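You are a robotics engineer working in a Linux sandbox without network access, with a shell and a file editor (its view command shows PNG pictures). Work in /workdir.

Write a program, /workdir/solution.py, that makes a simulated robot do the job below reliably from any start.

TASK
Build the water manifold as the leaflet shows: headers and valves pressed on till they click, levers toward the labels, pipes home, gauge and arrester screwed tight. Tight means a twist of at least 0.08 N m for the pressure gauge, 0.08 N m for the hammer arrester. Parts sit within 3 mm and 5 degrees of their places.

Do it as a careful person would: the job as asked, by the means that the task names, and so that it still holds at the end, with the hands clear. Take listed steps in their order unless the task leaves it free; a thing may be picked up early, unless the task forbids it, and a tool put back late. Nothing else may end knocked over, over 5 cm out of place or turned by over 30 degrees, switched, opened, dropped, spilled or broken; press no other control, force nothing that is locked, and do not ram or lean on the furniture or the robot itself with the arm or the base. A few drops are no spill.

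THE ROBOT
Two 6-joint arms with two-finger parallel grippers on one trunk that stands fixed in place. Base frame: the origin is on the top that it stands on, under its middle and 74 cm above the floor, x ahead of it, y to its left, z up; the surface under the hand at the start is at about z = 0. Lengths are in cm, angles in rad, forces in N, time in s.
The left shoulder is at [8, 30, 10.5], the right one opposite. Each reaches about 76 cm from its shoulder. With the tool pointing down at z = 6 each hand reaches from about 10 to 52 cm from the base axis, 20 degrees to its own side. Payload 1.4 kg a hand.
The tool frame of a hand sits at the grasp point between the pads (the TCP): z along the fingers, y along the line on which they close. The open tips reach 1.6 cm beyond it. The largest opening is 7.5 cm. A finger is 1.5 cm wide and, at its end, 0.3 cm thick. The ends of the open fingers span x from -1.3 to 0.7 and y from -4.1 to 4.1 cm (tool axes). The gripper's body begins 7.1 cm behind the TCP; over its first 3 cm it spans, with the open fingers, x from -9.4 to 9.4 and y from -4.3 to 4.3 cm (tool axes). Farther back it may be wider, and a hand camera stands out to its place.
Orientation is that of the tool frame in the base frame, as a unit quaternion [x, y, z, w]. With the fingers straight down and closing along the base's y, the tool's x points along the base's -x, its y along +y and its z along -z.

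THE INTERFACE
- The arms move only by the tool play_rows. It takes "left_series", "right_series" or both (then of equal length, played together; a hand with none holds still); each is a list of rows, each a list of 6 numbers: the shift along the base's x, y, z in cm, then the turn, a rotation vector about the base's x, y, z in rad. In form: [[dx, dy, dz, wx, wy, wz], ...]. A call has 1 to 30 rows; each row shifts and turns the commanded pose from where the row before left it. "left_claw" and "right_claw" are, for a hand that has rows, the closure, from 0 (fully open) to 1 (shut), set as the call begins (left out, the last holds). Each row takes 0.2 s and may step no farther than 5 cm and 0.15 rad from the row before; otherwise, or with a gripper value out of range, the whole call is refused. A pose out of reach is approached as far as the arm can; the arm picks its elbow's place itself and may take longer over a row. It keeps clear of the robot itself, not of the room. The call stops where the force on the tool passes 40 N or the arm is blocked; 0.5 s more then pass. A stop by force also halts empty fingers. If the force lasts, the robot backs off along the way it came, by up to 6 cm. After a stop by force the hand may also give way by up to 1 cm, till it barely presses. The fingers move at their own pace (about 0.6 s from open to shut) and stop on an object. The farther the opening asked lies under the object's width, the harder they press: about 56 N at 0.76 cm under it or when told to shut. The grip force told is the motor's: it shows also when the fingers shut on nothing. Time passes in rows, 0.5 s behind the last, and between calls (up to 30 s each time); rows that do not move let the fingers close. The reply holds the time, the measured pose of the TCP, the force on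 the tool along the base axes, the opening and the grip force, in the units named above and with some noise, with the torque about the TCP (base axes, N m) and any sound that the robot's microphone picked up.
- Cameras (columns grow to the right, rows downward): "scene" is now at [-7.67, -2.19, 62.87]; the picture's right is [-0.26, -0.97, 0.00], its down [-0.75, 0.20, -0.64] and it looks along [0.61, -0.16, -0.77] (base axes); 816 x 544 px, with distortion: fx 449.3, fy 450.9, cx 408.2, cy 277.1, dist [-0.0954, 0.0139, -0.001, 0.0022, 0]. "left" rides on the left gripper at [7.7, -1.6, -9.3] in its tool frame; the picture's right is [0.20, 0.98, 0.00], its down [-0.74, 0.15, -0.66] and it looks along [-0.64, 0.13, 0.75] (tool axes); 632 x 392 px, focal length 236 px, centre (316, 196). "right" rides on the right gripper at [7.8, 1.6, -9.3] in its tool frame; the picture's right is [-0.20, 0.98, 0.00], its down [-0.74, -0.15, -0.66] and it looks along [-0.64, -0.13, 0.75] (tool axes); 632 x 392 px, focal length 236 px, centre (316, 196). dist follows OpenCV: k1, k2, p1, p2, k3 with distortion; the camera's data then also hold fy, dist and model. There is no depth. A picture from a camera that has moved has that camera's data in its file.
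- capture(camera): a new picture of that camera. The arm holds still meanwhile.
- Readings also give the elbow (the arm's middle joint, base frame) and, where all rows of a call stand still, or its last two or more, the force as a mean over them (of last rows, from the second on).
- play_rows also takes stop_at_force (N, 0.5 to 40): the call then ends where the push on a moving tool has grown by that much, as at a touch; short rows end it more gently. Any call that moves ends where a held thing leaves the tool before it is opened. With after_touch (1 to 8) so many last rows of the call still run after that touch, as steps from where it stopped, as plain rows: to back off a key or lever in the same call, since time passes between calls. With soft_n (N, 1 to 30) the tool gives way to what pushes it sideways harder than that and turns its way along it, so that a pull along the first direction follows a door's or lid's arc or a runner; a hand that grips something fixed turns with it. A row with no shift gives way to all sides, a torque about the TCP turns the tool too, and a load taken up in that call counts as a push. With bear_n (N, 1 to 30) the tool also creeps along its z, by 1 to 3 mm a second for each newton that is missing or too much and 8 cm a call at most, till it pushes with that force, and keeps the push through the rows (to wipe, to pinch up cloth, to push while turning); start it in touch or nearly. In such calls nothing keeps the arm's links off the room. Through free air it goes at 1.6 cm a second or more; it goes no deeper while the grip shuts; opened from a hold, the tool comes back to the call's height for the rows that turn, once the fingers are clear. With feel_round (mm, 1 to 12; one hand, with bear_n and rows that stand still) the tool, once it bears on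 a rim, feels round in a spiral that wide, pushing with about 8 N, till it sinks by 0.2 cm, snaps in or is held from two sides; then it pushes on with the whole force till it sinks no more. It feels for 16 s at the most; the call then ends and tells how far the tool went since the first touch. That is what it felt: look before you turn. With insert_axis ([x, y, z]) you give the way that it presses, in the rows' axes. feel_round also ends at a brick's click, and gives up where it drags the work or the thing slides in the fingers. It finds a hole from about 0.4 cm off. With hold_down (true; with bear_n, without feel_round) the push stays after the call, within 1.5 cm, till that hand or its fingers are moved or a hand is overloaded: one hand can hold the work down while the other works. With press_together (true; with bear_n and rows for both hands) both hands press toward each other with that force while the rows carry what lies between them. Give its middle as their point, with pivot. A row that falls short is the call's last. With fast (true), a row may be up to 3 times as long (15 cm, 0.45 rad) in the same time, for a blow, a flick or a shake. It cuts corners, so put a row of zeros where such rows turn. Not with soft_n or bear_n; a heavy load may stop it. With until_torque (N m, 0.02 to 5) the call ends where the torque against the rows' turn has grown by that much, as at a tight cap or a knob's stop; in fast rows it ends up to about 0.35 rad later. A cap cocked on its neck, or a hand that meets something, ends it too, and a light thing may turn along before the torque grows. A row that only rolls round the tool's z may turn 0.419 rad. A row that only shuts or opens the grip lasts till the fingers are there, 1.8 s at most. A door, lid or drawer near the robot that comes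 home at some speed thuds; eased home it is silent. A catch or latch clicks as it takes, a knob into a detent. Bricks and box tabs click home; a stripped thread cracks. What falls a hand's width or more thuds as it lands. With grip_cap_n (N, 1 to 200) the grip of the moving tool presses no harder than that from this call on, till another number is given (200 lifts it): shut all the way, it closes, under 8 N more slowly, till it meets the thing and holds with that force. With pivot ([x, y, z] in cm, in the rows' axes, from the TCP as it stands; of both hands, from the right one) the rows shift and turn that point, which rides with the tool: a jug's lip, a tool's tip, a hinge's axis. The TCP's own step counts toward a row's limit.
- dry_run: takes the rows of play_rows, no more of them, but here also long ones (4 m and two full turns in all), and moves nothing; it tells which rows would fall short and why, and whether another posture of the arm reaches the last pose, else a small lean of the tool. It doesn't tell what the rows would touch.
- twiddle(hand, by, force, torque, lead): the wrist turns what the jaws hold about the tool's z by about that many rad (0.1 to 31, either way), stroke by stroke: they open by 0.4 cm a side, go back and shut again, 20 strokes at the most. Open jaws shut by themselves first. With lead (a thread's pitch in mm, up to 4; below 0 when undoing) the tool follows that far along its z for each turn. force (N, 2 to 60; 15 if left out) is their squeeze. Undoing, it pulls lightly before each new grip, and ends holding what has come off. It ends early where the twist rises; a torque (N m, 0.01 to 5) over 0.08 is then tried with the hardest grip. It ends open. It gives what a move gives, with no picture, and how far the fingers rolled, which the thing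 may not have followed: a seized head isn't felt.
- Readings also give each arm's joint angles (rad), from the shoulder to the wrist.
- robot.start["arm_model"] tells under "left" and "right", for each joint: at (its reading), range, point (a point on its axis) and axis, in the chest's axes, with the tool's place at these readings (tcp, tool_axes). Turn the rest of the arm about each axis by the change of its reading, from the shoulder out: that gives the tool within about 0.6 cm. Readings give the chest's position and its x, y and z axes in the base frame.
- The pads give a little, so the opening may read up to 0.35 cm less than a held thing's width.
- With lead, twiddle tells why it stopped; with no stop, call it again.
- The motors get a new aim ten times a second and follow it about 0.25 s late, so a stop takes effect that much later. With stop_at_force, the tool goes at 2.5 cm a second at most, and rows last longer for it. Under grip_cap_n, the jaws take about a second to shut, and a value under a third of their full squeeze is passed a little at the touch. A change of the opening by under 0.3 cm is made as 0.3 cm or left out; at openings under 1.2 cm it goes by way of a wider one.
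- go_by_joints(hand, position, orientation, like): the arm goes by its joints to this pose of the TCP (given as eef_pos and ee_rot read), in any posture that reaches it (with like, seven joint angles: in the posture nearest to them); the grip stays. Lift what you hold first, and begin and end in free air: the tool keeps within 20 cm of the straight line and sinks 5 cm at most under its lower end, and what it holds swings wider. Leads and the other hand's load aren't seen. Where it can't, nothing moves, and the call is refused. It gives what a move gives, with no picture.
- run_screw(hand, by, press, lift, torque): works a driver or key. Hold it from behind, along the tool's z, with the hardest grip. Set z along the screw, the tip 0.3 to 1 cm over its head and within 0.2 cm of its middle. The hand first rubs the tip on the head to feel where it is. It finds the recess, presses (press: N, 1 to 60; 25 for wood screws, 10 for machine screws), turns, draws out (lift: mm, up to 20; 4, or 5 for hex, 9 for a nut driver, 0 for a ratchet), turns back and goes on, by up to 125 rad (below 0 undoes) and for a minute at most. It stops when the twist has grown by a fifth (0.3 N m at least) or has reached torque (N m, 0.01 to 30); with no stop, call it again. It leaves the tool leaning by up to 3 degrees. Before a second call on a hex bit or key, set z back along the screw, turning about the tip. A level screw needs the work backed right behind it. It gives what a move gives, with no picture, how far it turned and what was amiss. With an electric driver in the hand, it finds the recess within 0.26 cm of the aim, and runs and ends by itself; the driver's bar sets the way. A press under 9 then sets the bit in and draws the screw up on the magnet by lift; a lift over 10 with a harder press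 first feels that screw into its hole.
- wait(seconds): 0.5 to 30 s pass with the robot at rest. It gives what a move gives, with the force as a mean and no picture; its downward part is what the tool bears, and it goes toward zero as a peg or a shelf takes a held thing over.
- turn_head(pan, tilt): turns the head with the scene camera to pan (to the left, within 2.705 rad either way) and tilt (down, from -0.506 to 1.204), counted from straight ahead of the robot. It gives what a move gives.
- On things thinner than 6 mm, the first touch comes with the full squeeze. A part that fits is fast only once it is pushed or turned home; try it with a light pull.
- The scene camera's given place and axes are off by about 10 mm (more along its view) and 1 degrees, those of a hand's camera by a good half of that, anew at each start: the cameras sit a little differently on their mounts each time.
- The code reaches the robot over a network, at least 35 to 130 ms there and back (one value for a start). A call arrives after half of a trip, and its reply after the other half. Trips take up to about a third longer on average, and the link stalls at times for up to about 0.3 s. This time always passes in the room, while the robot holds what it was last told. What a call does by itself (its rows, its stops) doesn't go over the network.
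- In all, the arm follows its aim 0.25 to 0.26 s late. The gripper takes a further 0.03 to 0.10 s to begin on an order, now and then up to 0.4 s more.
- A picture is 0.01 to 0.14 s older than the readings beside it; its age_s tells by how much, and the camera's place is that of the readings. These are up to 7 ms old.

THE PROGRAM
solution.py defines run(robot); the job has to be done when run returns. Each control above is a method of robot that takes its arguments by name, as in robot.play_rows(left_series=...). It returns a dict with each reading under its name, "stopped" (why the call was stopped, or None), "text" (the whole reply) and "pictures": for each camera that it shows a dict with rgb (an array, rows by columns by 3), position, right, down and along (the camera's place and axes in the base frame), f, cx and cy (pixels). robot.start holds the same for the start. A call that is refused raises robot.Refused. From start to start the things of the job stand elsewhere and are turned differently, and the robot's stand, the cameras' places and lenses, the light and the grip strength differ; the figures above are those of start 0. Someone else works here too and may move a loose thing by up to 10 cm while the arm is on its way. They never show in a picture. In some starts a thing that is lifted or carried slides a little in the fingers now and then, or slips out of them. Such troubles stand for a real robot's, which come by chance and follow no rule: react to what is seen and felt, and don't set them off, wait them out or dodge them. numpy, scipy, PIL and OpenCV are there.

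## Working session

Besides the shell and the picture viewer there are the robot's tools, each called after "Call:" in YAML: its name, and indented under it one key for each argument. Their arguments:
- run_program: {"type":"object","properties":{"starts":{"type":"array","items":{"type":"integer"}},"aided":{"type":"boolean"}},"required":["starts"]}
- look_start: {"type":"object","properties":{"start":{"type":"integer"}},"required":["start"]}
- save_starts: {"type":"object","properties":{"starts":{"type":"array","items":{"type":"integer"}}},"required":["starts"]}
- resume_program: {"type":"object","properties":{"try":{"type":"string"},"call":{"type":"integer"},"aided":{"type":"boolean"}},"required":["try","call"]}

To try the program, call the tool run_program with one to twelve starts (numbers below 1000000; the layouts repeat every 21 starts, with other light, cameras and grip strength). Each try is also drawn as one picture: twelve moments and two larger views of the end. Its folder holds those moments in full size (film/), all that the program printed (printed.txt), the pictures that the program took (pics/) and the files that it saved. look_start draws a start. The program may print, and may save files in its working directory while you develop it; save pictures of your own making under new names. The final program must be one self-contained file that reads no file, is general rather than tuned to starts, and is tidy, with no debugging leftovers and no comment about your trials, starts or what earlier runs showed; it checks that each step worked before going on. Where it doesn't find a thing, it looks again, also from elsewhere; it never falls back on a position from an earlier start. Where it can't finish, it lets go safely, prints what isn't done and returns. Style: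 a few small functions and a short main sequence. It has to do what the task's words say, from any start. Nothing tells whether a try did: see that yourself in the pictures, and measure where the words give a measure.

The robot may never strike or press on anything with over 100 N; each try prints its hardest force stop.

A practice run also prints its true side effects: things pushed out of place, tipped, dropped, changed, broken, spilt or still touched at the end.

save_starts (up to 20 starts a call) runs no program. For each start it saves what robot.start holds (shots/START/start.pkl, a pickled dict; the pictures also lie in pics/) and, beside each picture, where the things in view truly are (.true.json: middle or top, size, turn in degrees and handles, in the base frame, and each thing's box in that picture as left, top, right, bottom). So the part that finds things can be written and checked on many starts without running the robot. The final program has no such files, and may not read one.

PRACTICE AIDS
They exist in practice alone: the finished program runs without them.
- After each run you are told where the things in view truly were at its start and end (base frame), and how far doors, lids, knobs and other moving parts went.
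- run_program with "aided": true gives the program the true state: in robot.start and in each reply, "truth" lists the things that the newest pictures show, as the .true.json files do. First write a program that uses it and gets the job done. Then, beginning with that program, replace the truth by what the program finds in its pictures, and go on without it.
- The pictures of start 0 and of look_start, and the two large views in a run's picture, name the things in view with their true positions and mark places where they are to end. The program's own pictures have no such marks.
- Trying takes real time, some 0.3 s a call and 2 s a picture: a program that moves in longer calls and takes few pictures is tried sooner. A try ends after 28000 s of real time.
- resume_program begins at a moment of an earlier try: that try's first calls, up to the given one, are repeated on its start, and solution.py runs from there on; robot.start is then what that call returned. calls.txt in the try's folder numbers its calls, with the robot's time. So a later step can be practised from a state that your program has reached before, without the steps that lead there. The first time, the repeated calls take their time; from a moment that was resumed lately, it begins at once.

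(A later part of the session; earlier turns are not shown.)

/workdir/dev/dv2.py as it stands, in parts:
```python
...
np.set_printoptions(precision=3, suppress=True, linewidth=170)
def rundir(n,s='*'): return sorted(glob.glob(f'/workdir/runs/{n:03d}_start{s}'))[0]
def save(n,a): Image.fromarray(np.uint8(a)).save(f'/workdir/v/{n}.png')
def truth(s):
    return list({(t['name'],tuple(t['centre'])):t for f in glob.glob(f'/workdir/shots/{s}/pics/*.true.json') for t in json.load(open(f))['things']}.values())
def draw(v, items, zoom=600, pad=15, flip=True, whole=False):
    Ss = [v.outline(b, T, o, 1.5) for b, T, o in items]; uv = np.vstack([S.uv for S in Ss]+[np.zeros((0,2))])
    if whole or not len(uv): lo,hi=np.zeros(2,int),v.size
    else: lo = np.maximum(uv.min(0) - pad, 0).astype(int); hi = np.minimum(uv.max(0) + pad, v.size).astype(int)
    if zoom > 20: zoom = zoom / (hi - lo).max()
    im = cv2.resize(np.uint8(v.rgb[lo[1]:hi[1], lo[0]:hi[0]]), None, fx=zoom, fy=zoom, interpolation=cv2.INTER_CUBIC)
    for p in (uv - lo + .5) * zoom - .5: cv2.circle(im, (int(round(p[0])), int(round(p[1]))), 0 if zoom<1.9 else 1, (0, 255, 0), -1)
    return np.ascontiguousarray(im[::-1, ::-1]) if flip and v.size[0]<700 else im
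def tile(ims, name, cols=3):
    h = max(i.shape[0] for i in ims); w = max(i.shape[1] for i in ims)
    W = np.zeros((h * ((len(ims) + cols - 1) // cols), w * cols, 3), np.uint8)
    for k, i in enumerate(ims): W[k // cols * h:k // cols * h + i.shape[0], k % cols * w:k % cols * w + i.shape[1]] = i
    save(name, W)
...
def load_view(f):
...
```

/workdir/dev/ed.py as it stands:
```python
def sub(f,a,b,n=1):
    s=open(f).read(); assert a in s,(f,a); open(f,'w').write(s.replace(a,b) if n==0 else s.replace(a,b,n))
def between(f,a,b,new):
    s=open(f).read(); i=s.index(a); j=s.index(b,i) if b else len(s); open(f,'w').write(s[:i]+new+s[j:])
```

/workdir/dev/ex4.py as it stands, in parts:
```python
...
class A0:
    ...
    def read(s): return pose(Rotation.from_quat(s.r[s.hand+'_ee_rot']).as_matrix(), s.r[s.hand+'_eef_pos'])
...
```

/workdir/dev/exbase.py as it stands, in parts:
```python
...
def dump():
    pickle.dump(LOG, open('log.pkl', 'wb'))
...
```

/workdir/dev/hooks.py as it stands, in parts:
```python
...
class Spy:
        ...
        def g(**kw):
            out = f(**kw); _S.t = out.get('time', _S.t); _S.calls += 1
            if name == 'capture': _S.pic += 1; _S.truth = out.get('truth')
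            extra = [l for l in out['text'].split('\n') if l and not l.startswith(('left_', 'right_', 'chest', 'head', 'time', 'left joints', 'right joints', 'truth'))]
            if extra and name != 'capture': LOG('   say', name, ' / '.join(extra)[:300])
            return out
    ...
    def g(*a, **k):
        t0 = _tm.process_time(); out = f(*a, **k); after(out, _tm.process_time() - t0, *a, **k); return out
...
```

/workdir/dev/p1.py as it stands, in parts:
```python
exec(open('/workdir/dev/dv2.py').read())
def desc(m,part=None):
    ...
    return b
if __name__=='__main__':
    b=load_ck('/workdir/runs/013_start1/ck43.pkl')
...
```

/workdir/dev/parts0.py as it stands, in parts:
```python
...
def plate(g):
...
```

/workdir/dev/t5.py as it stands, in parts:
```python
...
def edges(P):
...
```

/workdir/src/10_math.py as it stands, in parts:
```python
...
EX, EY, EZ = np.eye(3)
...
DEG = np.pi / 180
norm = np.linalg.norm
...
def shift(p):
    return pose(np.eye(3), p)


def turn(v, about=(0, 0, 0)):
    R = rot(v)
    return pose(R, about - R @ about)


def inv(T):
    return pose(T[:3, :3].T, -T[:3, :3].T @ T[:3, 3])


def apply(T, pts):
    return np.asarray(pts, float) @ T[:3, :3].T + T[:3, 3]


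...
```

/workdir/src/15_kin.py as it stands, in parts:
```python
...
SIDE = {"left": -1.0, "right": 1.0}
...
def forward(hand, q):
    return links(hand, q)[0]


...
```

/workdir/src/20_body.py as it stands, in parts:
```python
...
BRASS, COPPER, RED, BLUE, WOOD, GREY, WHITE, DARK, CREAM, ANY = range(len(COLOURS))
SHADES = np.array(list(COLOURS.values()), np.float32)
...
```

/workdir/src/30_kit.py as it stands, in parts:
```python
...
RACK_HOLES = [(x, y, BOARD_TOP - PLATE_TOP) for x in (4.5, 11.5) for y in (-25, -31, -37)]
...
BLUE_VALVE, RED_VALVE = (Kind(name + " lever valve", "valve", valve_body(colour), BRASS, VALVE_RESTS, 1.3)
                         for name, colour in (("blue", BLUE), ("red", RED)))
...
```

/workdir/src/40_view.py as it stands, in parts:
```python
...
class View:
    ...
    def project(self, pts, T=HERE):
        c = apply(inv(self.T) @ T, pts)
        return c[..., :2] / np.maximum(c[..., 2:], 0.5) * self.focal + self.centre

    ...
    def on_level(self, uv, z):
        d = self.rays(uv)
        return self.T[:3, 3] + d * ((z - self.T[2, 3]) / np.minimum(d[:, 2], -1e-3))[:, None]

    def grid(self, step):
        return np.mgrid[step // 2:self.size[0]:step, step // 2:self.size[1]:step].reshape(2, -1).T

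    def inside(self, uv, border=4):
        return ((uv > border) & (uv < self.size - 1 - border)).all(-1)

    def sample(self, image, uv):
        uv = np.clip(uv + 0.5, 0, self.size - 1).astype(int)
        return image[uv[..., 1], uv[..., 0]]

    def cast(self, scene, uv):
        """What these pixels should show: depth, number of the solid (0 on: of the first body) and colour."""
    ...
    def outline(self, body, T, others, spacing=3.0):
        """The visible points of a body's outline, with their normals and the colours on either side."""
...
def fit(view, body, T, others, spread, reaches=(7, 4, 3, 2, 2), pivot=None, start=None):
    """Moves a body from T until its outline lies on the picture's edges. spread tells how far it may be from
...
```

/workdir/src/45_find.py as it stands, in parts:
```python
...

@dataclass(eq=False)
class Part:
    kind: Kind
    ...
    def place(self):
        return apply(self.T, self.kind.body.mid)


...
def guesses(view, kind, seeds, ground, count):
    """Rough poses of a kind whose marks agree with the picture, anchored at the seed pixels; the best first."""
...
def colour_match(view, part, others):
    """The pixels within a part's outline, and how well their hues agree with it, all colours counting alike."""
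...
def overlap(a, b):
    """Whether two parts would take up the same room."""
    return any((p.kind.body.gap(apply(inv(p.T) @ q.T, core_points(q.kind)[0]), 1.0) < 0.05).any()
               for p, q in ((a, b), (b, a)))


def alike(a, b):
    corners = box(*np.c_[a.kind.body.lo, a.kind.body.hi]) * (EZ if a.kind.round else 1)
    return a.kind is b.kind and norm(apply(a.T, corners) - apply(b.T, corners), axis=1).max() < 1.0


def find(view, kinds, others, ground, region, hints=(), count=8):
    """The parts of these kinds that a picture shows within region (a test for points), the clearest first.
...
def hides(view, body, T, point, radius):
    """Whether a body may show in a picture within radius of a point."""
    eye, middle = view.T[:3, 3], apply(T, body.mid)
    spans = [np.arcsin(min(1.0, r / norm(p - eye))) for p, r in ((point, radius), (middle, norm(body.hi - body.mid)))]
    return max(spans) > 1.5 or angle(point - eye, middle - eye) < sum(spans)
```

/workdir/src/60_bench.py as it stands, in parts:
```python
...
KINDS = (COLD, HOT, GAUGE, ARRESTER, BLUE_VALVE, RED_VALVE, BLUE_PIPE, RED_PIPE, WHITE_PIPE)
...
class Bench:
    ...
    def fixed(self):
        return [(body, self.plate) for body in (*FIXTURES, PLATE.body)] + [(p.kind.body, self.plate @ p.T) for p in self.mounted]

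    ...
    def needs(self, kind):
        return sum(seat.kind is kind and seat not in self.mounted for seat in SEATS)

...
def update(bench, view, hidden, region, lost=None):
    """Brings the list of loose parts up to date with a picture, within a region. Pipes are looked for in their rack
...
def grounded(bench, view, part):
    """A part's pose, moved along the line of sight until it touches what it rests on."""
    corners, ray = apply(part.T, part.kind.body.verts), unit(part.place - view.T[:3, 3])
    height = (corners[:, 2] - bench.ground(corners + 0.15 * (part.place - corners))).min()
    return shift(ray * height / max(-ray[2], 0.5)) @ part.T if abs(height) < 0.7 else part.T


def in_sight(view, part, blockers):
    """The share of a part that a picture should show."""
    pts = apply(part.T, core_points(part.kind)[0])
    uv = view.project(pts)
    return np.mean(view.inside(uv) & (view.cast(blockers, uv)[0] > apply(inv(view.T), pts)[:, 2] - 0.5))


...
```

View /workdir/v/a.png

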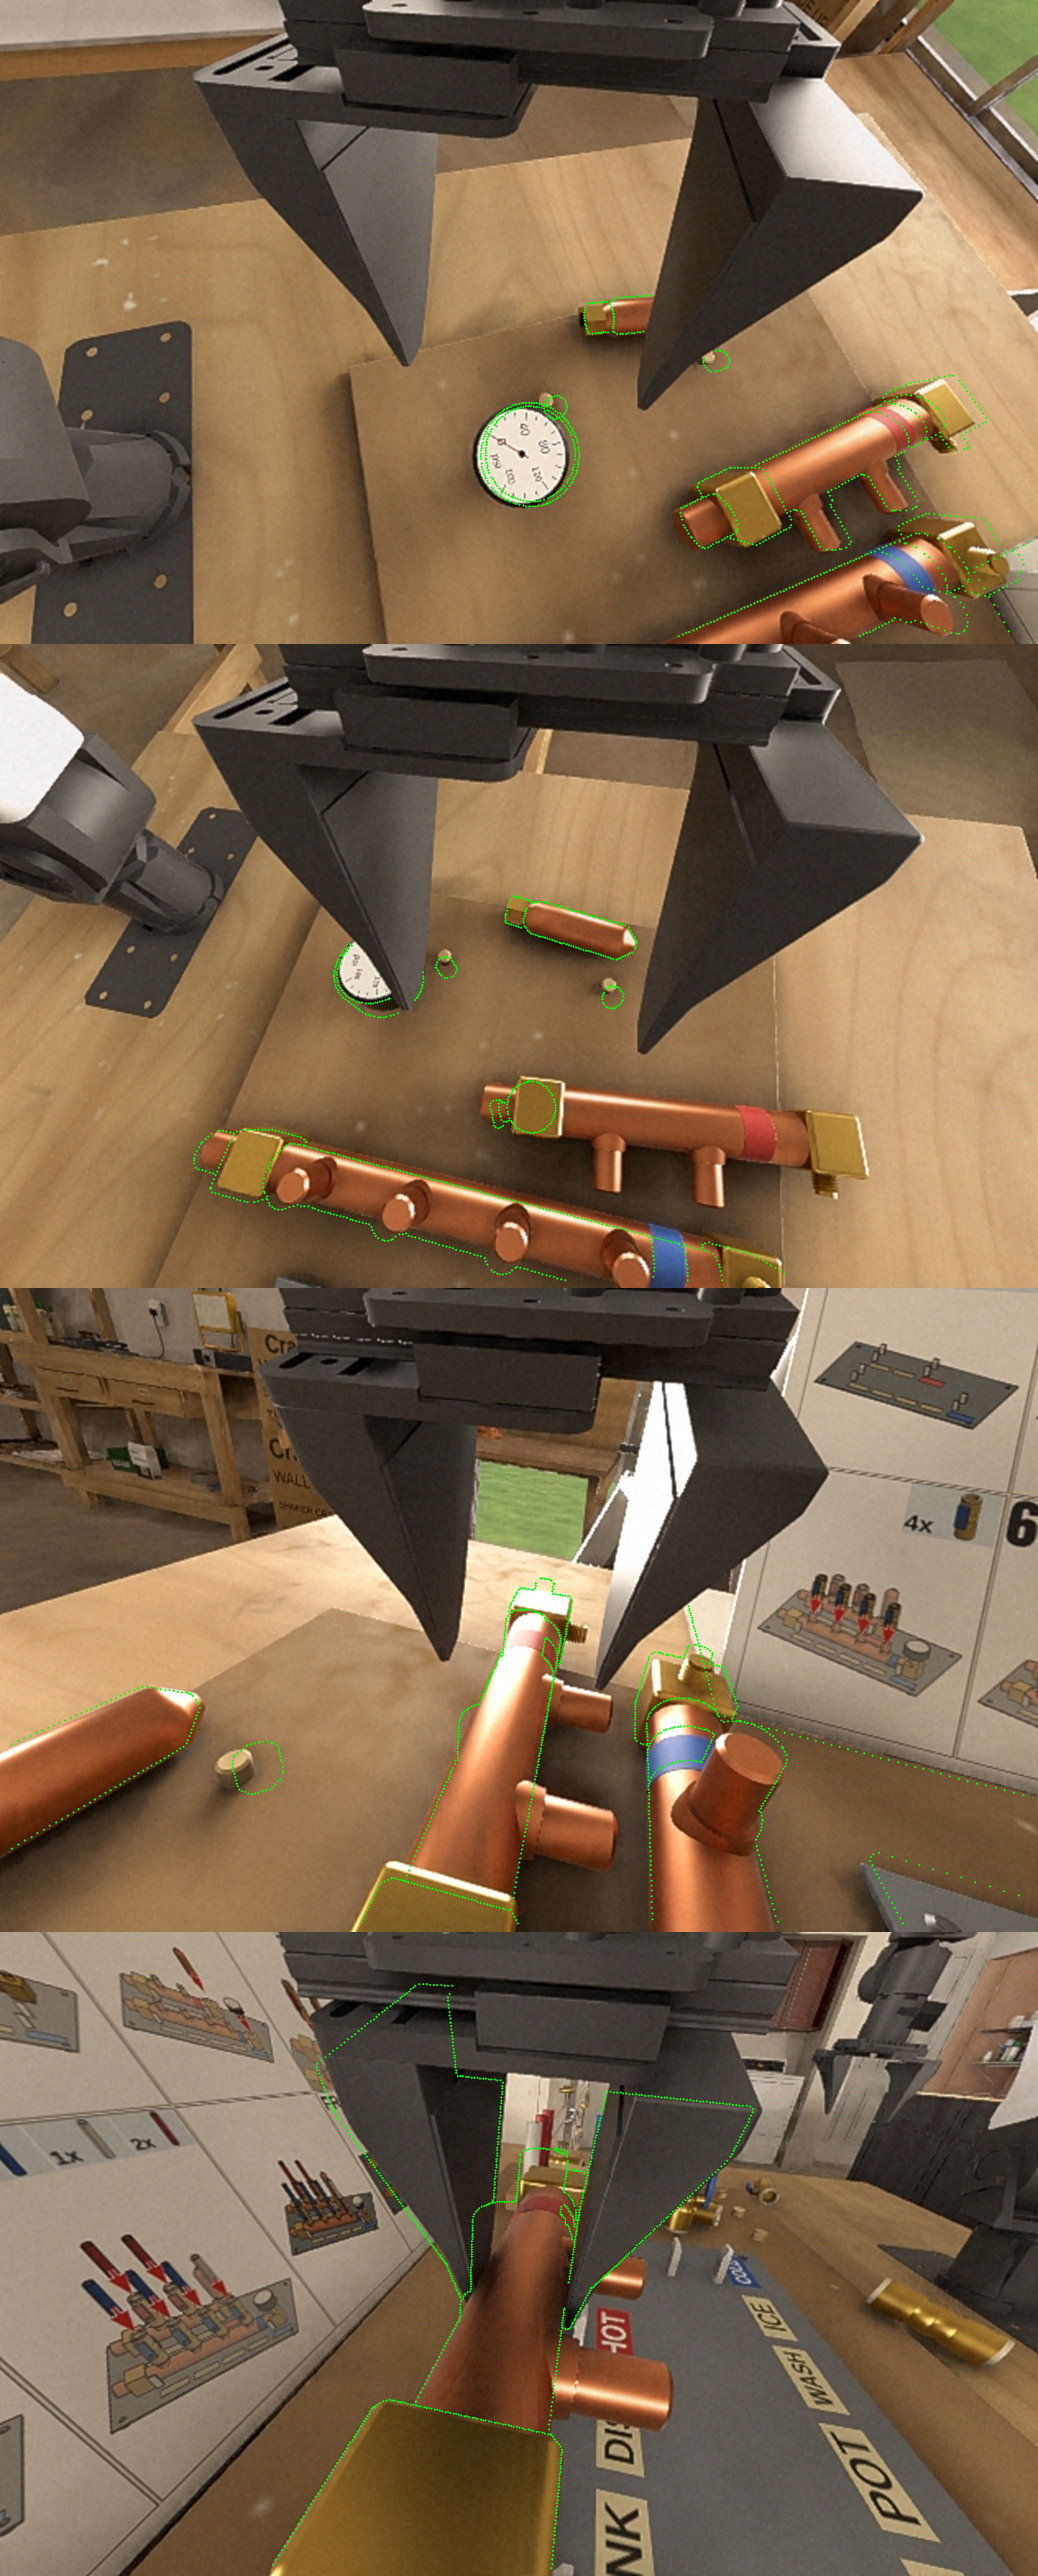

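```bash
cd /workdir; cat > dev/ev.py <<'E'
"""find() on recorded views vs truth. usage: ev.py [-v] [hints] glob..."""
exec(open('/workdir/dev/dv2.py').read())
from multiprocessing import Pool
def judge(p,W,tr):
    T=inv(W)@p.T; m=apply(T,p.kind.body.mid); tilt=np.degrees(np.arccos(T[2,2]))
    c=[t for t in tr if t['name']==p.kind.name and norm((m-t['centre'])[:2])<2.2]
    if not c: return 'false',None
    t=c[0]; dt=abs(tilt-t['tilt'])
    if p.kind.family=='pipe': dt=min(dt,abs(180-tilt-t['tilt']))
    bad=dt>25 or (p.kind.family=='valve' and 45<tilt<135 and T[2,1]>0 and t.get('fresh'))
    if p.kind.family=='header' or (p.kind.family=='valve' and tilt<20):
        bad|=abs((np.degrees(np.arctan2(-T[1,1],-T[0,1]))-t['yaw']+180)%360-180)>25
    return ('pose' if bad else 'ok'),t
def one(f):
    L=load_view(f); d=L.d
    if not d['truth'] or (L.arm and L.arm.held): return []
    if L.arm and L.arm.width<7.2: return []
    s=int(f.split('start')[1].split('/')[0])%21; t0=truth(s)
    tr=[dict(t,fresh=any(norm(np.subtract(t['centre'],u['centre']))<0.5 for u in t0)) for t in d['truth']]
    b=L.b; v=L.v; blockers=b.fixed()+L.hid; t1=time.process_time()
    racked=[Part(k,b.plate@shift(h)) for k in KINDS if k.family=='pipe' for h in RACK_HOLES]
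    hints=[p for p in racked if in_sight(v,p,blockers)>0.5]
    found=find(v,[k for k in KINDS if b.needs(k) and k.family!='pipe'],blockers,b.ground,b.on_table,hints)
    out=[]; hit=[]; tag=f.split('runs/')[1].replace('_start','/').replace('view','').replace('.pkl','')
    for p in found:
        p.T=grounded(b,v,p); r,t=judge(p,L.W,tr); hit.append(t)
        out.append((r,d['tag']=='scene',tag,p.kind.name,p.place.round(0),round(float(p.match),2),round(in_sight(v,p,blockers),1),round(norm(p.place-v.T[:3,3]))))
    for t in tr:
        c=apply(L.W,t['centre'])
        if t['name'] in [k.name for k in KINDS if b.needs(k)] and t not in hit and all(norm(apply(b.plate@m.T,m.kind.body.mid)-c)>1.5 for m in b.mounted):
            uv=v.project(c+np.r_[np.eye(3),-np.eye(3)]*(3,3,0))
            if v.inside(uv).all() and (v.cast(blockers,uv)[0]>apply(inv(v.T),c)[2]-4).all(): out.append(('miss',d['tag']=='scene',tag,t['name'],c.round(0),0,1,round(norm(c-v.T[:3,3]))))
    out.append(('cpu',0,time.process_time()-t1))
    return out
if __name__=='__main__':
    fs=sorted(f for g in sys.argv[1:] if g[0]!='-' for f in glob.glob('/workdir/runs/'+g))
    with Pool(2) as P: R=[r for o in P.map(one,fs,1) for r in o]
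    pickle.dump(R,open('/tmp/ev.pkl','wb'))
    print('cpu mean',np.mean([r[2] for r in R if r[0]=='cpu']).round(2),'views',sum(r[0]=='cpu' for r in R))
    for name,sel in (('scene',lambda r:r[1]),('hand near',lambda r:not r[1] and r[7]<32),('hand far',lambda r:not r[1] and r[7]>=32)):
        S=[r for r in R if r[0]!='cpu' and sel(r)]
        print(name,{k:(sum(r[0]==k and r[5]<=0.45 for r in S),sum(r[0]==k and r[5]>0.45 for r in S)) for k in ('ok','pose','false','miss')})
    if '-v' in sys.argv:
        for r in R:
            if r[0] in('pose','false') and r[5]>0.45 or r[0]=='miss' and r[7]<28 and 'pipe' not in r[3]: print(*r)
E
ls runs/*/view*.pkl | cut -d/ -f2 | uniq -c | tr '\n' ' '; time python3 dev/ev.py -v '009*/view*.pkl' '016*/view*.pkl' '013_start[03]/view*.pkl'
```

```text
     29 009_start0      31 009_start13      28 009_start2      29 009_start20      30 009_start6      20 010_start0     134 010_start1      20 013_start0      79 013_start1      11 013_start3      13 014_start1      14 015_start1      75 016_start1      49 016_start2 cpu mean 1.63 views 242
scene {'ok': (21, 228), 'pose': (1, 2), 'false': (1, 0), 'miss': (16, 0)}
hand near {'ok': (12, 438), 'pose': (7, 11), 'false': (17, 12), 'miss': (22, 0)}
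hand far {'ok': (69, 370), 'pose': (8, 10), 'false': (62, 35), 'miss': (241, 0)}
false False 009/0/006 white plastic pipe [ 47. -41.   5.] 0.99 0.8 61
pose False 009/0/007 blue lever valve [ 32. -35.   4.] 0.69 0.3 43
false False 009/0/010 hammer arrester [28. 13.  6.] 0.53 0.3 22
miss False 009/0/010 cold water header [37. 13.  4.] 0 1 24
pose False 009/0/011 blue lever valve [ 31. -35.   4.] 0.46 1.0 45
false False 009/0/013 hammer arrester [30. 13.  2.] 0.69 0.2 26
false False 009/0/013 hammer arrester [32. 19.  6.] 0.55 1.0 25
pose False 009/0/016 hot water header [36. 19.  3.] 0.73 0.9 23
false False 009/0/019 hot water header [37. 22.  4.] 0.54 0.9 45
pose False 009/0/020 cold water header [38. 14.  3.] 0.73 0.9 49
pose False 009/13/008 red lever valve [ 34. -49.   2.] 0.59 0.3 49
false False 009/13/012 hammer arrester [32. 32.  2.] 0.5 1.0 46
false False 009/13/012 hammer arrester [29. 25.  3.] 0.47 1.0 39
false False 009/13/014 hammer arrester [31. 32.  2.] 0.58 1.0 29
miss False 009/13/015 hammer arrester [49. 23.  2.] 0 1 25
pose False 009/13/017 hot water header [32. 24.  4.] 0.82 1.0 21
pose False 009/13/019 cold water header [41. 34.  2.] 0.58 0.8 63
false False 009/13/020 hot water header [32. 25.  3.] 0.61 0.7 44
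false False 009/13/020 pressure gauge [ 8. -5.  2.] 0.49 0.2 24
pose False 009/13/025 blue lever valve [ 23. -29.   2.] 0.49 1.0 29
false False 009/13/025 blue lever valve [ 35. -50.   2.] 0.48 1.0 52
pose False 009/13/026 blue lever valve [ 19. -57.   1.] 0.48 1.0 40
false False 009/2/006 hammer arrester [38. 32.  2.] 0.95 0.7 36
miss False 009/2/006 cold water header [37. 13.  4.] 0 1 26
false False 009/2/010 hammer arrester [42. 34.  1.] 0.65 1.0 47
false False 009/2/018 cold water header [30.  6.  3.] 0.51 0.5 36
false False 009/2/018 hot water header [44. 17.  2.] 0.48 1.0 50
false False 009/2/020 hammer arrester [42. 38.  1.] 0.53 1.0 71
pose False 009/2/024 blue lever valve [ 18. -21.   2.] 0.52 1.0 22
pose False 009/2/024 blue lever valve [ 32. -35.   4.] 0.52 0.8 37
pose True 009/20/002 hot water header [50. 34.  4.] 0.52 0.7 91
false False 009/20/006 blue lever valve [ 33. -37.   4.] 0.65 1.0 51
miss False 009/20/006 cold water header [38. 14.  4.] 0 1 25
false False 009/20/010 hammer arrester [57. 30.  1.] 0.67 1.0 59
pose False 009/20/015 hot water header [50. 35.  3.] 0.49 0.8 29
pose False 009/20/017 hot water header [50. 34.  3.] 0.54 1.0 24
false False 009/20/019 cold water header [35.  9.  4.] 0.49 0.7 42
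false False 009/20/021 hammer arrester [53. 25.  2.] 0.55 1.0 60
false False 009/6/006 blue lever valve [ 35. -37.   2.] 0.54 1.0 52
false False 009/6/006 red lever valve [ 32. -47.   2.] 0.52 1.0 61
false False 009/6/008 hammer arrester [29. 13.  2.] 0.46 0.3 33
false False 009/6/013 hammer arrester [41. 19.  2.] 0.48 0.7 33
pose False 009/6/017 hot water header [37. 18.  3.] 0.53 1.0 25
false False 009/6/018 hammer arrester [54. 30.  2.] 0.62 1.0 67
pose False 009/6/020 blue lever valve [ 19. -27.   2.] 0.5 0.8 19
false False 009/6/028 blue lever valve [ 49. -39.   4.] 0.5 0.6 39
false False 013/0/006 white plastic pipe [ 47. -41.   5.] 0.93 0.8 61
false False 013/0/010 hammer arrester [28. 13.  6.] 0.57 0.5 22
false False 013/0/010 pressure gauge [22. 33.  3.] 0.49 0.3 35
miss False 013/0/010 cold water header [37. 13.  4.] 0 1 24
false False 013/0/014 cold water header [38. 15.  4.] 0.61 0.8 50
pose False 013/0/018 blue lever valve [ 31. -35.   4.] 0.46 0.4 34
false False 013/0/020 pressure gauge [ 8. 23.  2.] 0.51 0.2 36
false False 013/3/006 hammer arrester [39. 13.  2.] 0.71 0.3 22
false False 013/3/007 red lever valve [ 39. -45.   2.] 0.54 1.0 49
pose False 013/3/009 blue lever valve [ 28. -59.   1.] 0.46 1.0 68
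false False 013/3/011 hammer arrester [38. 23.  2.] 0.47 0.8 43
false False 016/1/006 hot water header [33. 19.  4.] 0.76 0.7 23
false False 016/1/006 red lever valve [ 38. -50.   2.] 0.62 0.8 67
false False 016/1/006 blue lever valve [ 30. -66.   1.] 0.51 1.0 82
miss False 016/1/006 cold water header [37. 14.  4.] 0 1 24
false False 016/1/007 blue lever valve [ 27. -59.   1.] 0.49 0.9 81
false False 016/1/009 hammer arrester [30. 14.  2.] 0.52 1.0 26
false False 016/1/012 hammer arrester [29. 14.  2.] 0.51 1.0 28
false False 016/1/019 red lever valve [ 15. -18.   1.] 0.63 0.2 24
pose True 016/2/005 hot water header [47. 20.  4.] 0.48 1.0 83
false False 016/2/006 hammer arrester [38. 31.  2.] 0.95 0.7 36
miss False 016/2/006 cold water header [38. 13.  4.] 0 1 26
false False 016/2/007 blue lever valve [ 33. -39.   4.] 0.59 1.0 60
miss False 016/2/008 blue lever valve [ 18. -21.   2.] 0 1 26
false False 016/2/009 hammer arrester [43. 35.  1.] 0.62 1.0 48
false False 016/2/013 cold water header [33. 11.  3.] 0.57 0.6 42
false False 016/2/014 hammer arrester [46. 21.  2.] 0.63 1.0 57
pose False 016/2/016 cold water header [38. 14.  3.] 0.72 0.2 41
pose False 016/2/023 red lever valve [ 38. -56.   2.] 0.61 0.8 30
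pose False 016/2/027 cold water header [37. 12.  3.] 0.68 0.4 29
false False 016/2/029 hammer arrester [30. 14.  2.] 0.55 0.2 27
pose False 016/2/031 hot water header [47. 20.  3.] 0.68 1.0 25
real	3m25.319s
user	6m44.408s
sys	0m1.986s
```

```bash
cd /workdir; python3 - <<'E'
exec(open('dev/ed.py').read())
f='src/45_find.py'
between(f,'def colour_match','def overlap','''def colour_match(view, part, others):
    """The pixels within a part's outline; how well their hues agree with it, all colours counting alike; and how
    many more of them agree with it than with what lies behind."""
    uv = view.project(part.kind.body.verts, part.T)
    lo, hi = np.maximum(uv.min(0), 0), np.minimum(uv.max(0), view.size - 1)
    step = max(1.0, np.sqrt(np.prod(np.maximum(hi - lo, 0)) / 2500))
    uv = np.mgrid[lo[0]:hi[0]:step, lo[1]:hi[1]:step].reshape(2, -1).T
    far, _, colour = view.cast([(part.kind.body, part.T)], uv)
    uv, far, colour = (a[np.isfinite(far)] for a in (uv, far, colour))
    behind, _, backdrop = view.cast(others, uv)
    uv, colour, backdrop = (a[far < behind + 0.3] for a in (uv, colour, np.where(backdrop == ANY, WOOD, backdrop)))
    if len(uv) < 10:
        return SimpleNamespace(uv=uv, agreement=0.0, gain=0.0)
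    hue, want = view.sample(view.hue, uv), np.minimum(colour, GREY)
    lit = np.clip(view.sample(view.shade, uv)[:, 0] / (SHADES[colour, 0] * 0.5 + 1e-6), 0, 1)
    right = np.select([hue == want, (want <= COPPER) & (view.sample(view.glint, uv) > 0.5),
                       (want + hue == COPPER + RED) & (hue * want > 0), (want == GREY) & (hue == WOOD)],
                      [np.where(colour >= WHITE, lit, 1), 1, 0.6, 0.4])
    weights = 1 / np.sqrt(np.bincount(colour)[colour])
    unseen = {colour for colour, _ in part.kind.body.solids if colour in (RED, BLUE)} - set(want[right > 0])
    return SimpleNamespace(uv=uv, agreement=right @ weights / weights.sum() * (0.7 if unseen else 1),
                           gain=(right - (hue == np.minimum(backdrop, GREY))).sum() * step ** 2)


''')
between(f,'def find(view','def hides','''def candidates(view, kinds, others, ground, region, hints, count):
    """Parts of these kinds that a picture may show, fitted to its edges."""
    uv, rough = view.grid(2), list(hints)
    uv = uv[region(view.on_level(uv, 3.0))]
    for key in sorted({kind.key for kind in kinds}):
        seeds = uv[view.sample(cv2.erode(np.uint8(view.hue == key), np.ones((2, 2))), uv) > 0]
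        seeds = seeds[np.unique((view.on_level(seeds, 3.0) / 0.4).round(), axis=0, return_index=True)[1]]
        seeds = seeds[np.isin(view.cast(others, seeds)[2], (WOOD, ANY) + (GREY,) * (key != GREY))]
        rough += [Part(kind, T, score) for kind in kinds if kind.key == key and len(seeds)
                  for score, T in guesses(view, kind, seeds, ground, count)]
    fitted = []
    for guess in sorted(rough, key=lambda p: -p.match - (p in hints)):
        size = norm(guess.kind.body.hi - guess.kind.body.lo)
        near = [(body, T) for body, T in others if hides(view, body, T, guess.place, size / 2 + 2)]
        if any(alike(guess, c.part) for c in fitted) or colour_match(view, guess, near).agreement < 0.3:
            continue
        f = fit(view, guess.kind.body, guess.T, near, (1.5, 1.5, 0.4, 1.5 / size, 1.5 / size, 0.4))
        if f.match > 0.3 and f.count > max(10, 0.4 * len(view.outline(guess.kind.body, f.T, []).uv)):
            colours = colour_match(view, Part(guess.kind, f.T), near)
            fitted.append(SimpleNamespace(part=Part(guess.kind, f.T, f.match * colours.agreement), known=guess in hints,
                                          edge=f.match, count=f.count, **vars(colours)))
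    return fitted


def find(view, kinds, others, ground, region, hints=(), count=8):
    """The parts of these kinds that a picture shows within region (a test for points), the clearest first.
    hints are parts that may be there."""
    kept = []
    for c in sorted(candidates(view, kinds, others, ground, region, hints, count), key=rank):
        taken = np.isfinite(view.cast([(p.kind.body, p.T) for p in kept], c.uv)[0])
        if c.part.match > 0.3 and taken.mean() < 0.4 and not any(overlap(c.part, other) for other in kept):
            kept.append(c.part)
    return kept


def rank(c):
    return -c.gain * c.part.match


''')
E
cat > dev/ev2.py <<'E'
"""cache candidates of recorded views"""
exec(open('/workdir/dev/ev.py').read().split('def one')[0])
def load_cal(f):
    d=pickle.load(open(f,'rb')); last=pickle.load(open(sorted(glob.glob(os.path.dirname(f)+'/view*.pkl'))[-1],'rb'))
    for h,a,z in zip(SIDE,d['arms'],last['arms']):
        a.update(base=z['base'],bias=z['bias'],mount=z['mount'])
        if h==d['tag']: d['T']=a['base']@forward(h,a['q']+a['bias'])@a['mount']
    g='/tmp/v%d.pkl'%os.getpid(); pickle.dump(d,open(g,'wb')); return load_view(g)
def one(f):
    L=load_cal(f); d=L.d
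    if not d['truth'] or (L.arm and (L.arm.held or L.arm.width<7.2)): return None
    s=int(f.split('start')[1].split('/')[0])%21; t0=truth(s)
    tr=[dict(t,fresh=any(norm(np.subtract(t['centre'],u['centre']))<0.5 for u in t0)) for t in d['truth']]
    b=L.b; v=L.v; blockers=b.fixed()+L.hid
    racked=[Part(k,b.plate@shift(h)) for k in KINDS if k.family=='pipe' for h in RACK_HOLES]
    hints=[p for p in racked if in_sight(v,p,blockers)>0.5]
    C=candidates(v,[k for k in KINDS if b.needs(k) and k.family!='pipe'],blockers,b.ground,b.on_table,hints,8)
    tag=f.split('runs/')[1].replace('_start','/').replace('view','').replace('.pkl','')
    out=[]
    for c in C:
        p=c.part; g=Part(p.kind,grounded(b,v,p)); r,t=judge(g,L.W,tr)
        out.append(dict(r=r,t=t and tr.index(t),name=p.kind.name,place=g.place,match=p.match,edge=c.edge,agreement=c.agreement,gain=c.gain,count=c.count,known=c.known,n=len(c.uv),sight=in_sight(v,p,blockers),dist=norm(p.place-v.T[:3,3]),T=p.T,
            hidden=[np.isfinite(v.cast([(o.part.kind.body,o.part.T)],c.uv)[0]) for o in C],over=[overlap(p,o.part) for o in C]))
    vis=[]
    for i,t in enumerate(tr):
        c=apply(L.W,t['centre'])
        if t['name'] in [k.name for k in KINDS if b.needs(k)] and all(norm(apply(b.plate@m.T,m.kind.body.mid)-c)>1.5 for m in b.mounted):
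            r=max(t['size'])/2; uv=v.project(c+np.r_[np.eye(3),-np.eye(3)]*(r,r,0))
            if v.inside(uv).all() and np.mean(v.cast(blockers,uv)[0]>apply(inv(v.T),c)[2]-r-1)>0.7: vis.append((i,t['name'],c,norm(c-v.T[:3,3])))
    return dict(tag=tag,scene=d['tag']=='scene',C=out,vis=vis)
if __name__=='__main__':
    fs=sorted(f for g in sys.argv[2:] for f in glob.glob('/workdir/runs/'+g))
    with Pool(2) as P: R=[r for r in P.map(one,fs,1) if r]
    pickle.dump(R,open('/tmp/%s.pkl'%sys.argv[1],'wb')); print(len(R))
E
cat > dev/ev3.py <<'E'
import pickle,sys,numpy as np
R=[r for n in sys.argv[1].split(',') for r in pickle.load(open('/tmp/%s.pkl'%n,'rb'))]
def select(C,rank,thr=0.3):
    kept=[]
    for i in sorted(range(len(C)),key=lambda i:-rank(C[i])):
        c=C[i]; taken=np.any([c['hidden'][k] for k in kept]+[np.zeros(c['n'],bool)],0)
        if c['match']>thr and taken.mean()<0.4 and not any(c['over'][k] for k in kept): kept.append(i)
    return [C[k] for k in kept]
def score(rank,name,verbose=False):
    n={}
    for V in R:
        S=select(V['C'],rank)
        for c in S:
            if c['sight']>0.5 and c['match']>0.45 and (V['scene'] or c['dist']<36):
                k=('S' if V['scene'] else 'H')+c['r']; n[k]=n.get(k,0)+1
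                if verbose and c['r']!='ok':
                    alt=[(round(o['edge'],2),round(o['agreement'],2),int(o['gain'])) for o in V['C'] if o['r']=='ok' and np.linalg.norm(o['place']-c['place'])<5][:3]
                    print(V['tag'],c['r'],c['name'][:9],c['place'].round(0),'e%.2f a%.2f g%d s%.1f d%d'%(c['edge'],c['agreement'],c['gain'],c['sight'],c['dist']),str(alt).replace('np.float64',''))
        for i,nm,c,d in V['vis']:
            if (V['scene'] or d<32) and 'pipe' not in nm and not any(s['t']==i for s in S):
                k=('S' if V['scene'] else 'H')+'miss'; n[k]=n.get(k,0)+1
                if verbose and not V['scene']: print(V['tag'],'miss',nm[:9],c.round(0),int(d))
    print(name,dict(sorted(n.items())))
if __name__=='__main__':
    score(lambda c:(c['match']-(0.1 if c['known'] else 0.2))*c['count']**0.3,'old')
    for p in (0,0.25,0.5,1,2): score(lambda c:c['gain']*c['match']**p,'gain*m^%s'%p)
    for p in (0.25,0.5,1): score(lambda c:c['gain']*c['edge']**p,'gain*e^%s'%p)
    score(lambda c:c['gain']*c['match']**0.5,'',True)
E
time python3 dev/ev2.py a '009*/view*.pkl' '016*/view*.pkl' '013_start0/view*.pkl'; python3 dev/ev3.py a
```

```text
231
old {'Hfalse': 7, 'Hmiss': 10, 'Hok': 511, 'Hpose': 12, 'Smiss': 12, 'Sok': 202, 'Spose': 1}
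gain*m^0 {'Hfalse': 8, 'Hmiss': 14, 'Hok': 513, 'Hpose': 6, 'Smiss': 12, 'Sok': 201}
gain*m^0.25 {'Hfalse': 7, 'Hmiss': 12, 'Hok': 517, 'Hpose': 6, 'Smiss': 12, 'Sok': 201}
gain*m^0.5 {'Hfalse': 7, 'Hmiss': 10, 'Hok': 515, 'Hpose': 7, 'Smiss': 12, 'Sok': 201}
gain*m^1 {'Hfalse': 7, 'Hmiss': 10, 'Hok': 513, 'Hpose': 9, 'Smiss': 12, 'Sok': 201}
gain*m^2 {'Hfalse': 7, 'Hmiss': 10, 'Hok': 512, 'Hpose': 10, 'Smiss': 12, 'Sok': 202}
gain*e^0.25 {'Hfalse': 8, 'Hmiss': 13, 'Hok': 515, 'Hpose': 6, 'Smiss': 12, 'Sok': 201}
gain*e^0.5 {'Hfalse': 9, 'Hmiss': 11, 'Hok': 512, 'Hpose': 7, 'Smiss': 12, 'Sok': 201}
gain*e^1 {'Hfalse': 8, 'Hmiss': 11, 'Hok': 509, 'Hpose': 10, 'Smiss': 12, 'Sok': 202}
009/0/008 miss cold wate [37. 13.  4.] 27
009/0/013 false hammer ar [32. 19.  6.] e0.59 a0.94 g1417 s1.0 d24 []
009/0/013 miss cold wate [37. 13.  4.] 28
009/0/013 miss hot water [37. 20.  4.] 29
009/0/031 false red lever [ 14. -55.   1.] e0.89 a0.54 g589 s0.6 d32 [((0.89), (0.53), 584), ((0.67), (0.41), 419)]
009/13/014 false hammer ar [31. 32.  2.] e0.59 a0.98 g1604 s1.0 d29 []
009/13/014 miss cold wate [39. 33.  4.] 28
009/13/015 miss hammer ar [49. 23.  2.] 25
009/13/025 false red lever [ 23. -29.   2.] e0.95 a0.51 g1629 s1.0 d29 [((0.79), (0.4), 1069), ((0.94), (0.5), 1618), ((0.93), (0.5), 1622)]
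009/13/025 miss blue leve [ 23. -29.   2.] 29
009/2/025 miss blue leve [ 31. -38.   2.] 25
009/20/017 pose hot water [50. 34.  3.] e0.67 a0.80 g2992 s1.0 d23 [((0.58), (0.79), 3242)]
009/6/010 pose cold wate [37. 13.  3.] e0.55 a0.85 g9263 s0.9 d32 [((0.54), (0.83), 9137)]
009/6/013 false hammer ar [41. 19.  2.] e0.60 a0.80 g803 s0.7 d32 []
009/6/017 pose hot water [37. 18.  3.] e0.63 a0.82 g6553 s1.0 d26 [((0.46), (0.66), 4921)]
009/6/020 pose blue leve [ 19. -27.   2.] e0.76 a0.68 g5496 s0.8 d19 [((0.65), (0.66), 5326), ((0.38), (0.42), 4377)]
013/0/009 false hammer ar [29. 13.  2.] e0.57 a0.95 g4316 s1.0 d24 []
016/1/012 false hammer ar [29. 14.  2.] e0.57 a0.96 g3107 s1.0 d27 []
016/2/008 miss blue leve [ 18. -21.   2.] 26
016/2/017 pose blue leve [ 18. -21.   2.] e0.71 a0.73 g4197 s0.9 d22 []
016/2/019 pose blue leve [ 33. -35.   4.] e1.00 a0.51 g241 s0.7 d34 []
016/2/023 pose red lever [ 38. -56.   2.] e0.80 a0.74 g929 s0.8 d30 [((0.55), (0.71), 827)]
016/2/023 miss blue leve [ 18. -21.   2.] 30
016/2/023 miss red lever [ 46. -53.   2.] 31
 {'Hfalse': 7, 'Hmiss': 10, 'Hok': 515, 'Hpose': 7, 'Smiss': 12, 'Sok': 201}
real	4m23.667s
user	8m35.344s
sys	0m3.411s
```

```bash
cd /workdir; python3 - <<'E'
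exec(open('dev/ed.py').read())
f='src/45_find.py'
sub(f,'''    unseen = {colour for colour, _ in part.kind.body.solids if colour in (RED, BLUE)} - set(want[right > 0])
    return SimpleNamespace(uv=uv, agreement=right @ weights / weights.sum() * (0.7 if unseen else 1),
''','''    unseen = any(np.sum((want == mark) & (hue == mark)) < 4 for mark in (RED, BLUE) if mark in part.kind.body.colour)
    return SimpleNamespace(uv=uv, agreement=min(right @ weights / weights.sum(), SURE if unseen else 1),
''')
sub(f,'''@dataclass(eq=False)
class Part''','''SURE = 0.45  # the match from which a part counts as recognised


@dataclass(eq=False)
class Part''')
between(f,'def candidates(','def hides','''def suspects(view, kinds, others, ground, region, count):
    """Rough guesses at parts of these kinds within region (a test for points), the likeliest first."""
    uv, rough = view.grid(2), []
    uv = uv[region(view.on_level(uv, 3.0))]
    for key in sorted({kind.key for kind in kinds}):
        seeds = uv[view.sample(cv2.erode(np.uint8(view.hue == key), np.ones((2, 2))), uv) > 0]
        seeds = seeds[np.unique((view.on_level(seeds, 3.0) / 0.4).round(), axis=0, return_index=True)[1]]
        seeds = seeds[np.isin(view.cast(others, seeds)[2], (WOOD, ANY) + (GREY,) * (key != GREY))]
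        rough += [Part(kind, T, score) for kind in kinds if kind.key == key and len(seeds)
                  for score, T in guesses(view, kind, seeds, ground, count)]
    return sorted(rough, key=lambda part: -part.match)


def lookalikes(part):
    """What a part is easily taken for: a header rolled over, a valve end for end or of the other colour."""
    if part.kind.family == "header":
        poses = [part.T @ turn(k * 90 * DEG * EY, 1.6 * EZ) for k in (1, 2, 3)]
        return [Part(part.kind, T) for T in poses if T[2, 2] > -0.5]
    flipped = part.T @ turn(np.pi * EX, part.kind.body.mid)
    return [Part(kind, T) for kind in (BLUE_VALVE, RED_VALVE) for T in (part.T, flipped) if part.kind.family == "valve"]


def weigh(view, rough, others, known=()):
    """Fits guessed parts to a picture's edges, and weighs the evidence for each."""
    found = list(known)
    for guess in rough:
        body, scale = guess.kind.body, view.focal[0] / norm(guess.place - view.T[:3, 3])
        size = norm(body.hi - body.lo)
        near = [(other, T) for other, T in others if hides(view, other, T, guess.place, size / 2 + 2)]
        if any(alike(guess, f.part) for f in found) or colour_match(view, guess, near).agreement < 0.3:
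            continue
        reaches = [r for r in (18, 11) if r < scale * size / 15] + [7, 4, 3, 2, 2]
        seen = fit(view, body, guess.T, near, (1.5, 1.5, 0.4, 1.5 / size, 1.5 / size, 0.4), reaches)
        if seen.count > max(10, 0.4 * len(view.outline(body, seen.T, []).uv)):
            colours = colour_match(view, Part(guess.kind, seen.T), near)
            part = Part(guess.kind, seen.T, seen.match * colours.agreement)
            found.append(SimpleNamespace(part=part, uv=colours.uv, evidence=colours.gain * np.sqrt(part.match), edge=seen.match, count=seen.count, agreement=colours.agreement, gain=colours.gain))
    return found


def winners(view, found):
    """Of parts that would explain the same pixels or take the same room, the one with the most evidence."""
    kept = []
    for f in sorted(found, key=lambda f: -f.evidence):
        taken = np.isfinite(view.cast([(p.kind.body, p.T) for p in kept], f.uv)[0])
        if f.part.match > 0.3 and taken.mean() < 0.4 and not any(overlap(f.part, other) for other in kept):
            kept.append(f.part)
    return kept


def recognise(view, rough, others):
    """Which of these guessed parts, or of their lookalikes, a picture shows."""
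    found = weigh(view, rough, others)
    return winners(view, weigh(view, [p for part in winners(view, found) for p in lookalikes(part)], others, found))


''')
sub('dev/ev2.py',"C=candidates(v,[k for k in KINDS if b.needs(k) and k.family!='pipe'],blockers,b.ground,b.on_table,hints,8)",
"C=weigh(v,hints+suspects(v,[k for k in KINDS if b.needs(k) and k.family!='pipe'],blockers,b.ground,b.on_table,8),blockers); C=weigh(v,[p for part in winners(v,C) for p in lookalikes(part)],blockers,C); C=[c for c in C if c.part.match>0.15]")
sub('dev/ev2.py','known=c.known','known=0')
E
time python3 dev/ev2.py b '009_start0/view0[01][38].pkl' '009_start13/view01[45].pkl' '009_start2/view025.pkl' '009_start20/view01[57].pkl' '009_start6/view01[037].pkl' '009_start6/view020.pkl' '013_start0/view009.pkl' '016_start1/view012.pkl' '016_start2/view0[012][3789].pkl'; python3 dev/ev3.py b | tail -n +9
```

```text
25
gain*e^1 {'Hfalse': 4, 'Hmiss': 9, 'Hok': 36, 'Hpose': 3}
009/0/008 miss cold wate [37. 13.  4.] 27
009/0/013 false hammer ar [32. 19.  6.] e0.59 a0.94 g1417 s1.0 d24 []
009/0/013 miss cold wate [37. 13.  4.] 28
009/0/013 miss hot water [37. 20.  4.] 29
009/13/014 false hammer ar [31. 32.  2.] e0.59 a0.98 g1604 s1.0 d29 []
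009/13/014 miss cold wate [39. 33.  4.] 28
009/13/015 miss hammer ar [49. 23.  2.] 25
009/2/025 miss blue leve [ 31. -38.   2.] 25
009/20/017 pose hot water [50. 34.  3.] e0.62 a0.81 g3060 s1.0 d23 [((0.6), (0.78), 3097), ((0.49), (0.73), 2441)]
009/6/020 pose blue leve [ 19. -27.   2.] e0.76 a0.68 g5496 s0.8 d19 [((0.65), (0.66), 5326), ((0.38), 0.45, 4377)]
013/0/009 false hammer ar [29. 13.  2.] e0.57 a0.95 g4316 s1.0 d24 []
016/1/012 false hammer ar [29. 14.  2.] e0.57 a0.96 g3107 s1.0 d27 []
016/2/008 miss blue leve [ 18. -21.   2.] 26
016/2/023 miss blue leve [ 18. -21.   2.] 30
016/2/023 miss red lever [ 46. -53.   2.] 31
 {'Hfalse': 4, 'Hmiss': 9, 'Hok': 36, 'Hpose': 2}
real	0m37.066s
user	1m11.214s
sys	0m0.371s
```

```bash
cd /workdir; cat > dev/ev4.py <<'E'
exec(open('/workdir/dev/ev2.py').read().split('def one(f)')[0])
ims=[]
for f in sys.argv[1:]:
    r,s,n=f.split('/'); L=load_cal(f'{rundir(int(r),s)}/view{int(n):03d}.pkl'); v,b=L.v,L.b; bl=b.fixed()+L.hid
    P=recognise(v,suspects(v,[k for k in KINDS if b.needs(k) and k.family!='pipe'],bl,b.ground,b.on_table,8),bl)
    ims+= [draw(v,[(p.kind.body,p.T,bl) for p in P],1,whole=True,flip=False),PAL[v.hue]]
tile(ims,'a',2)
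E
python3 dev/ev4.py 9/0/13 9/20/17 9/6/20 16/1/12
```

```text
(no output)
```

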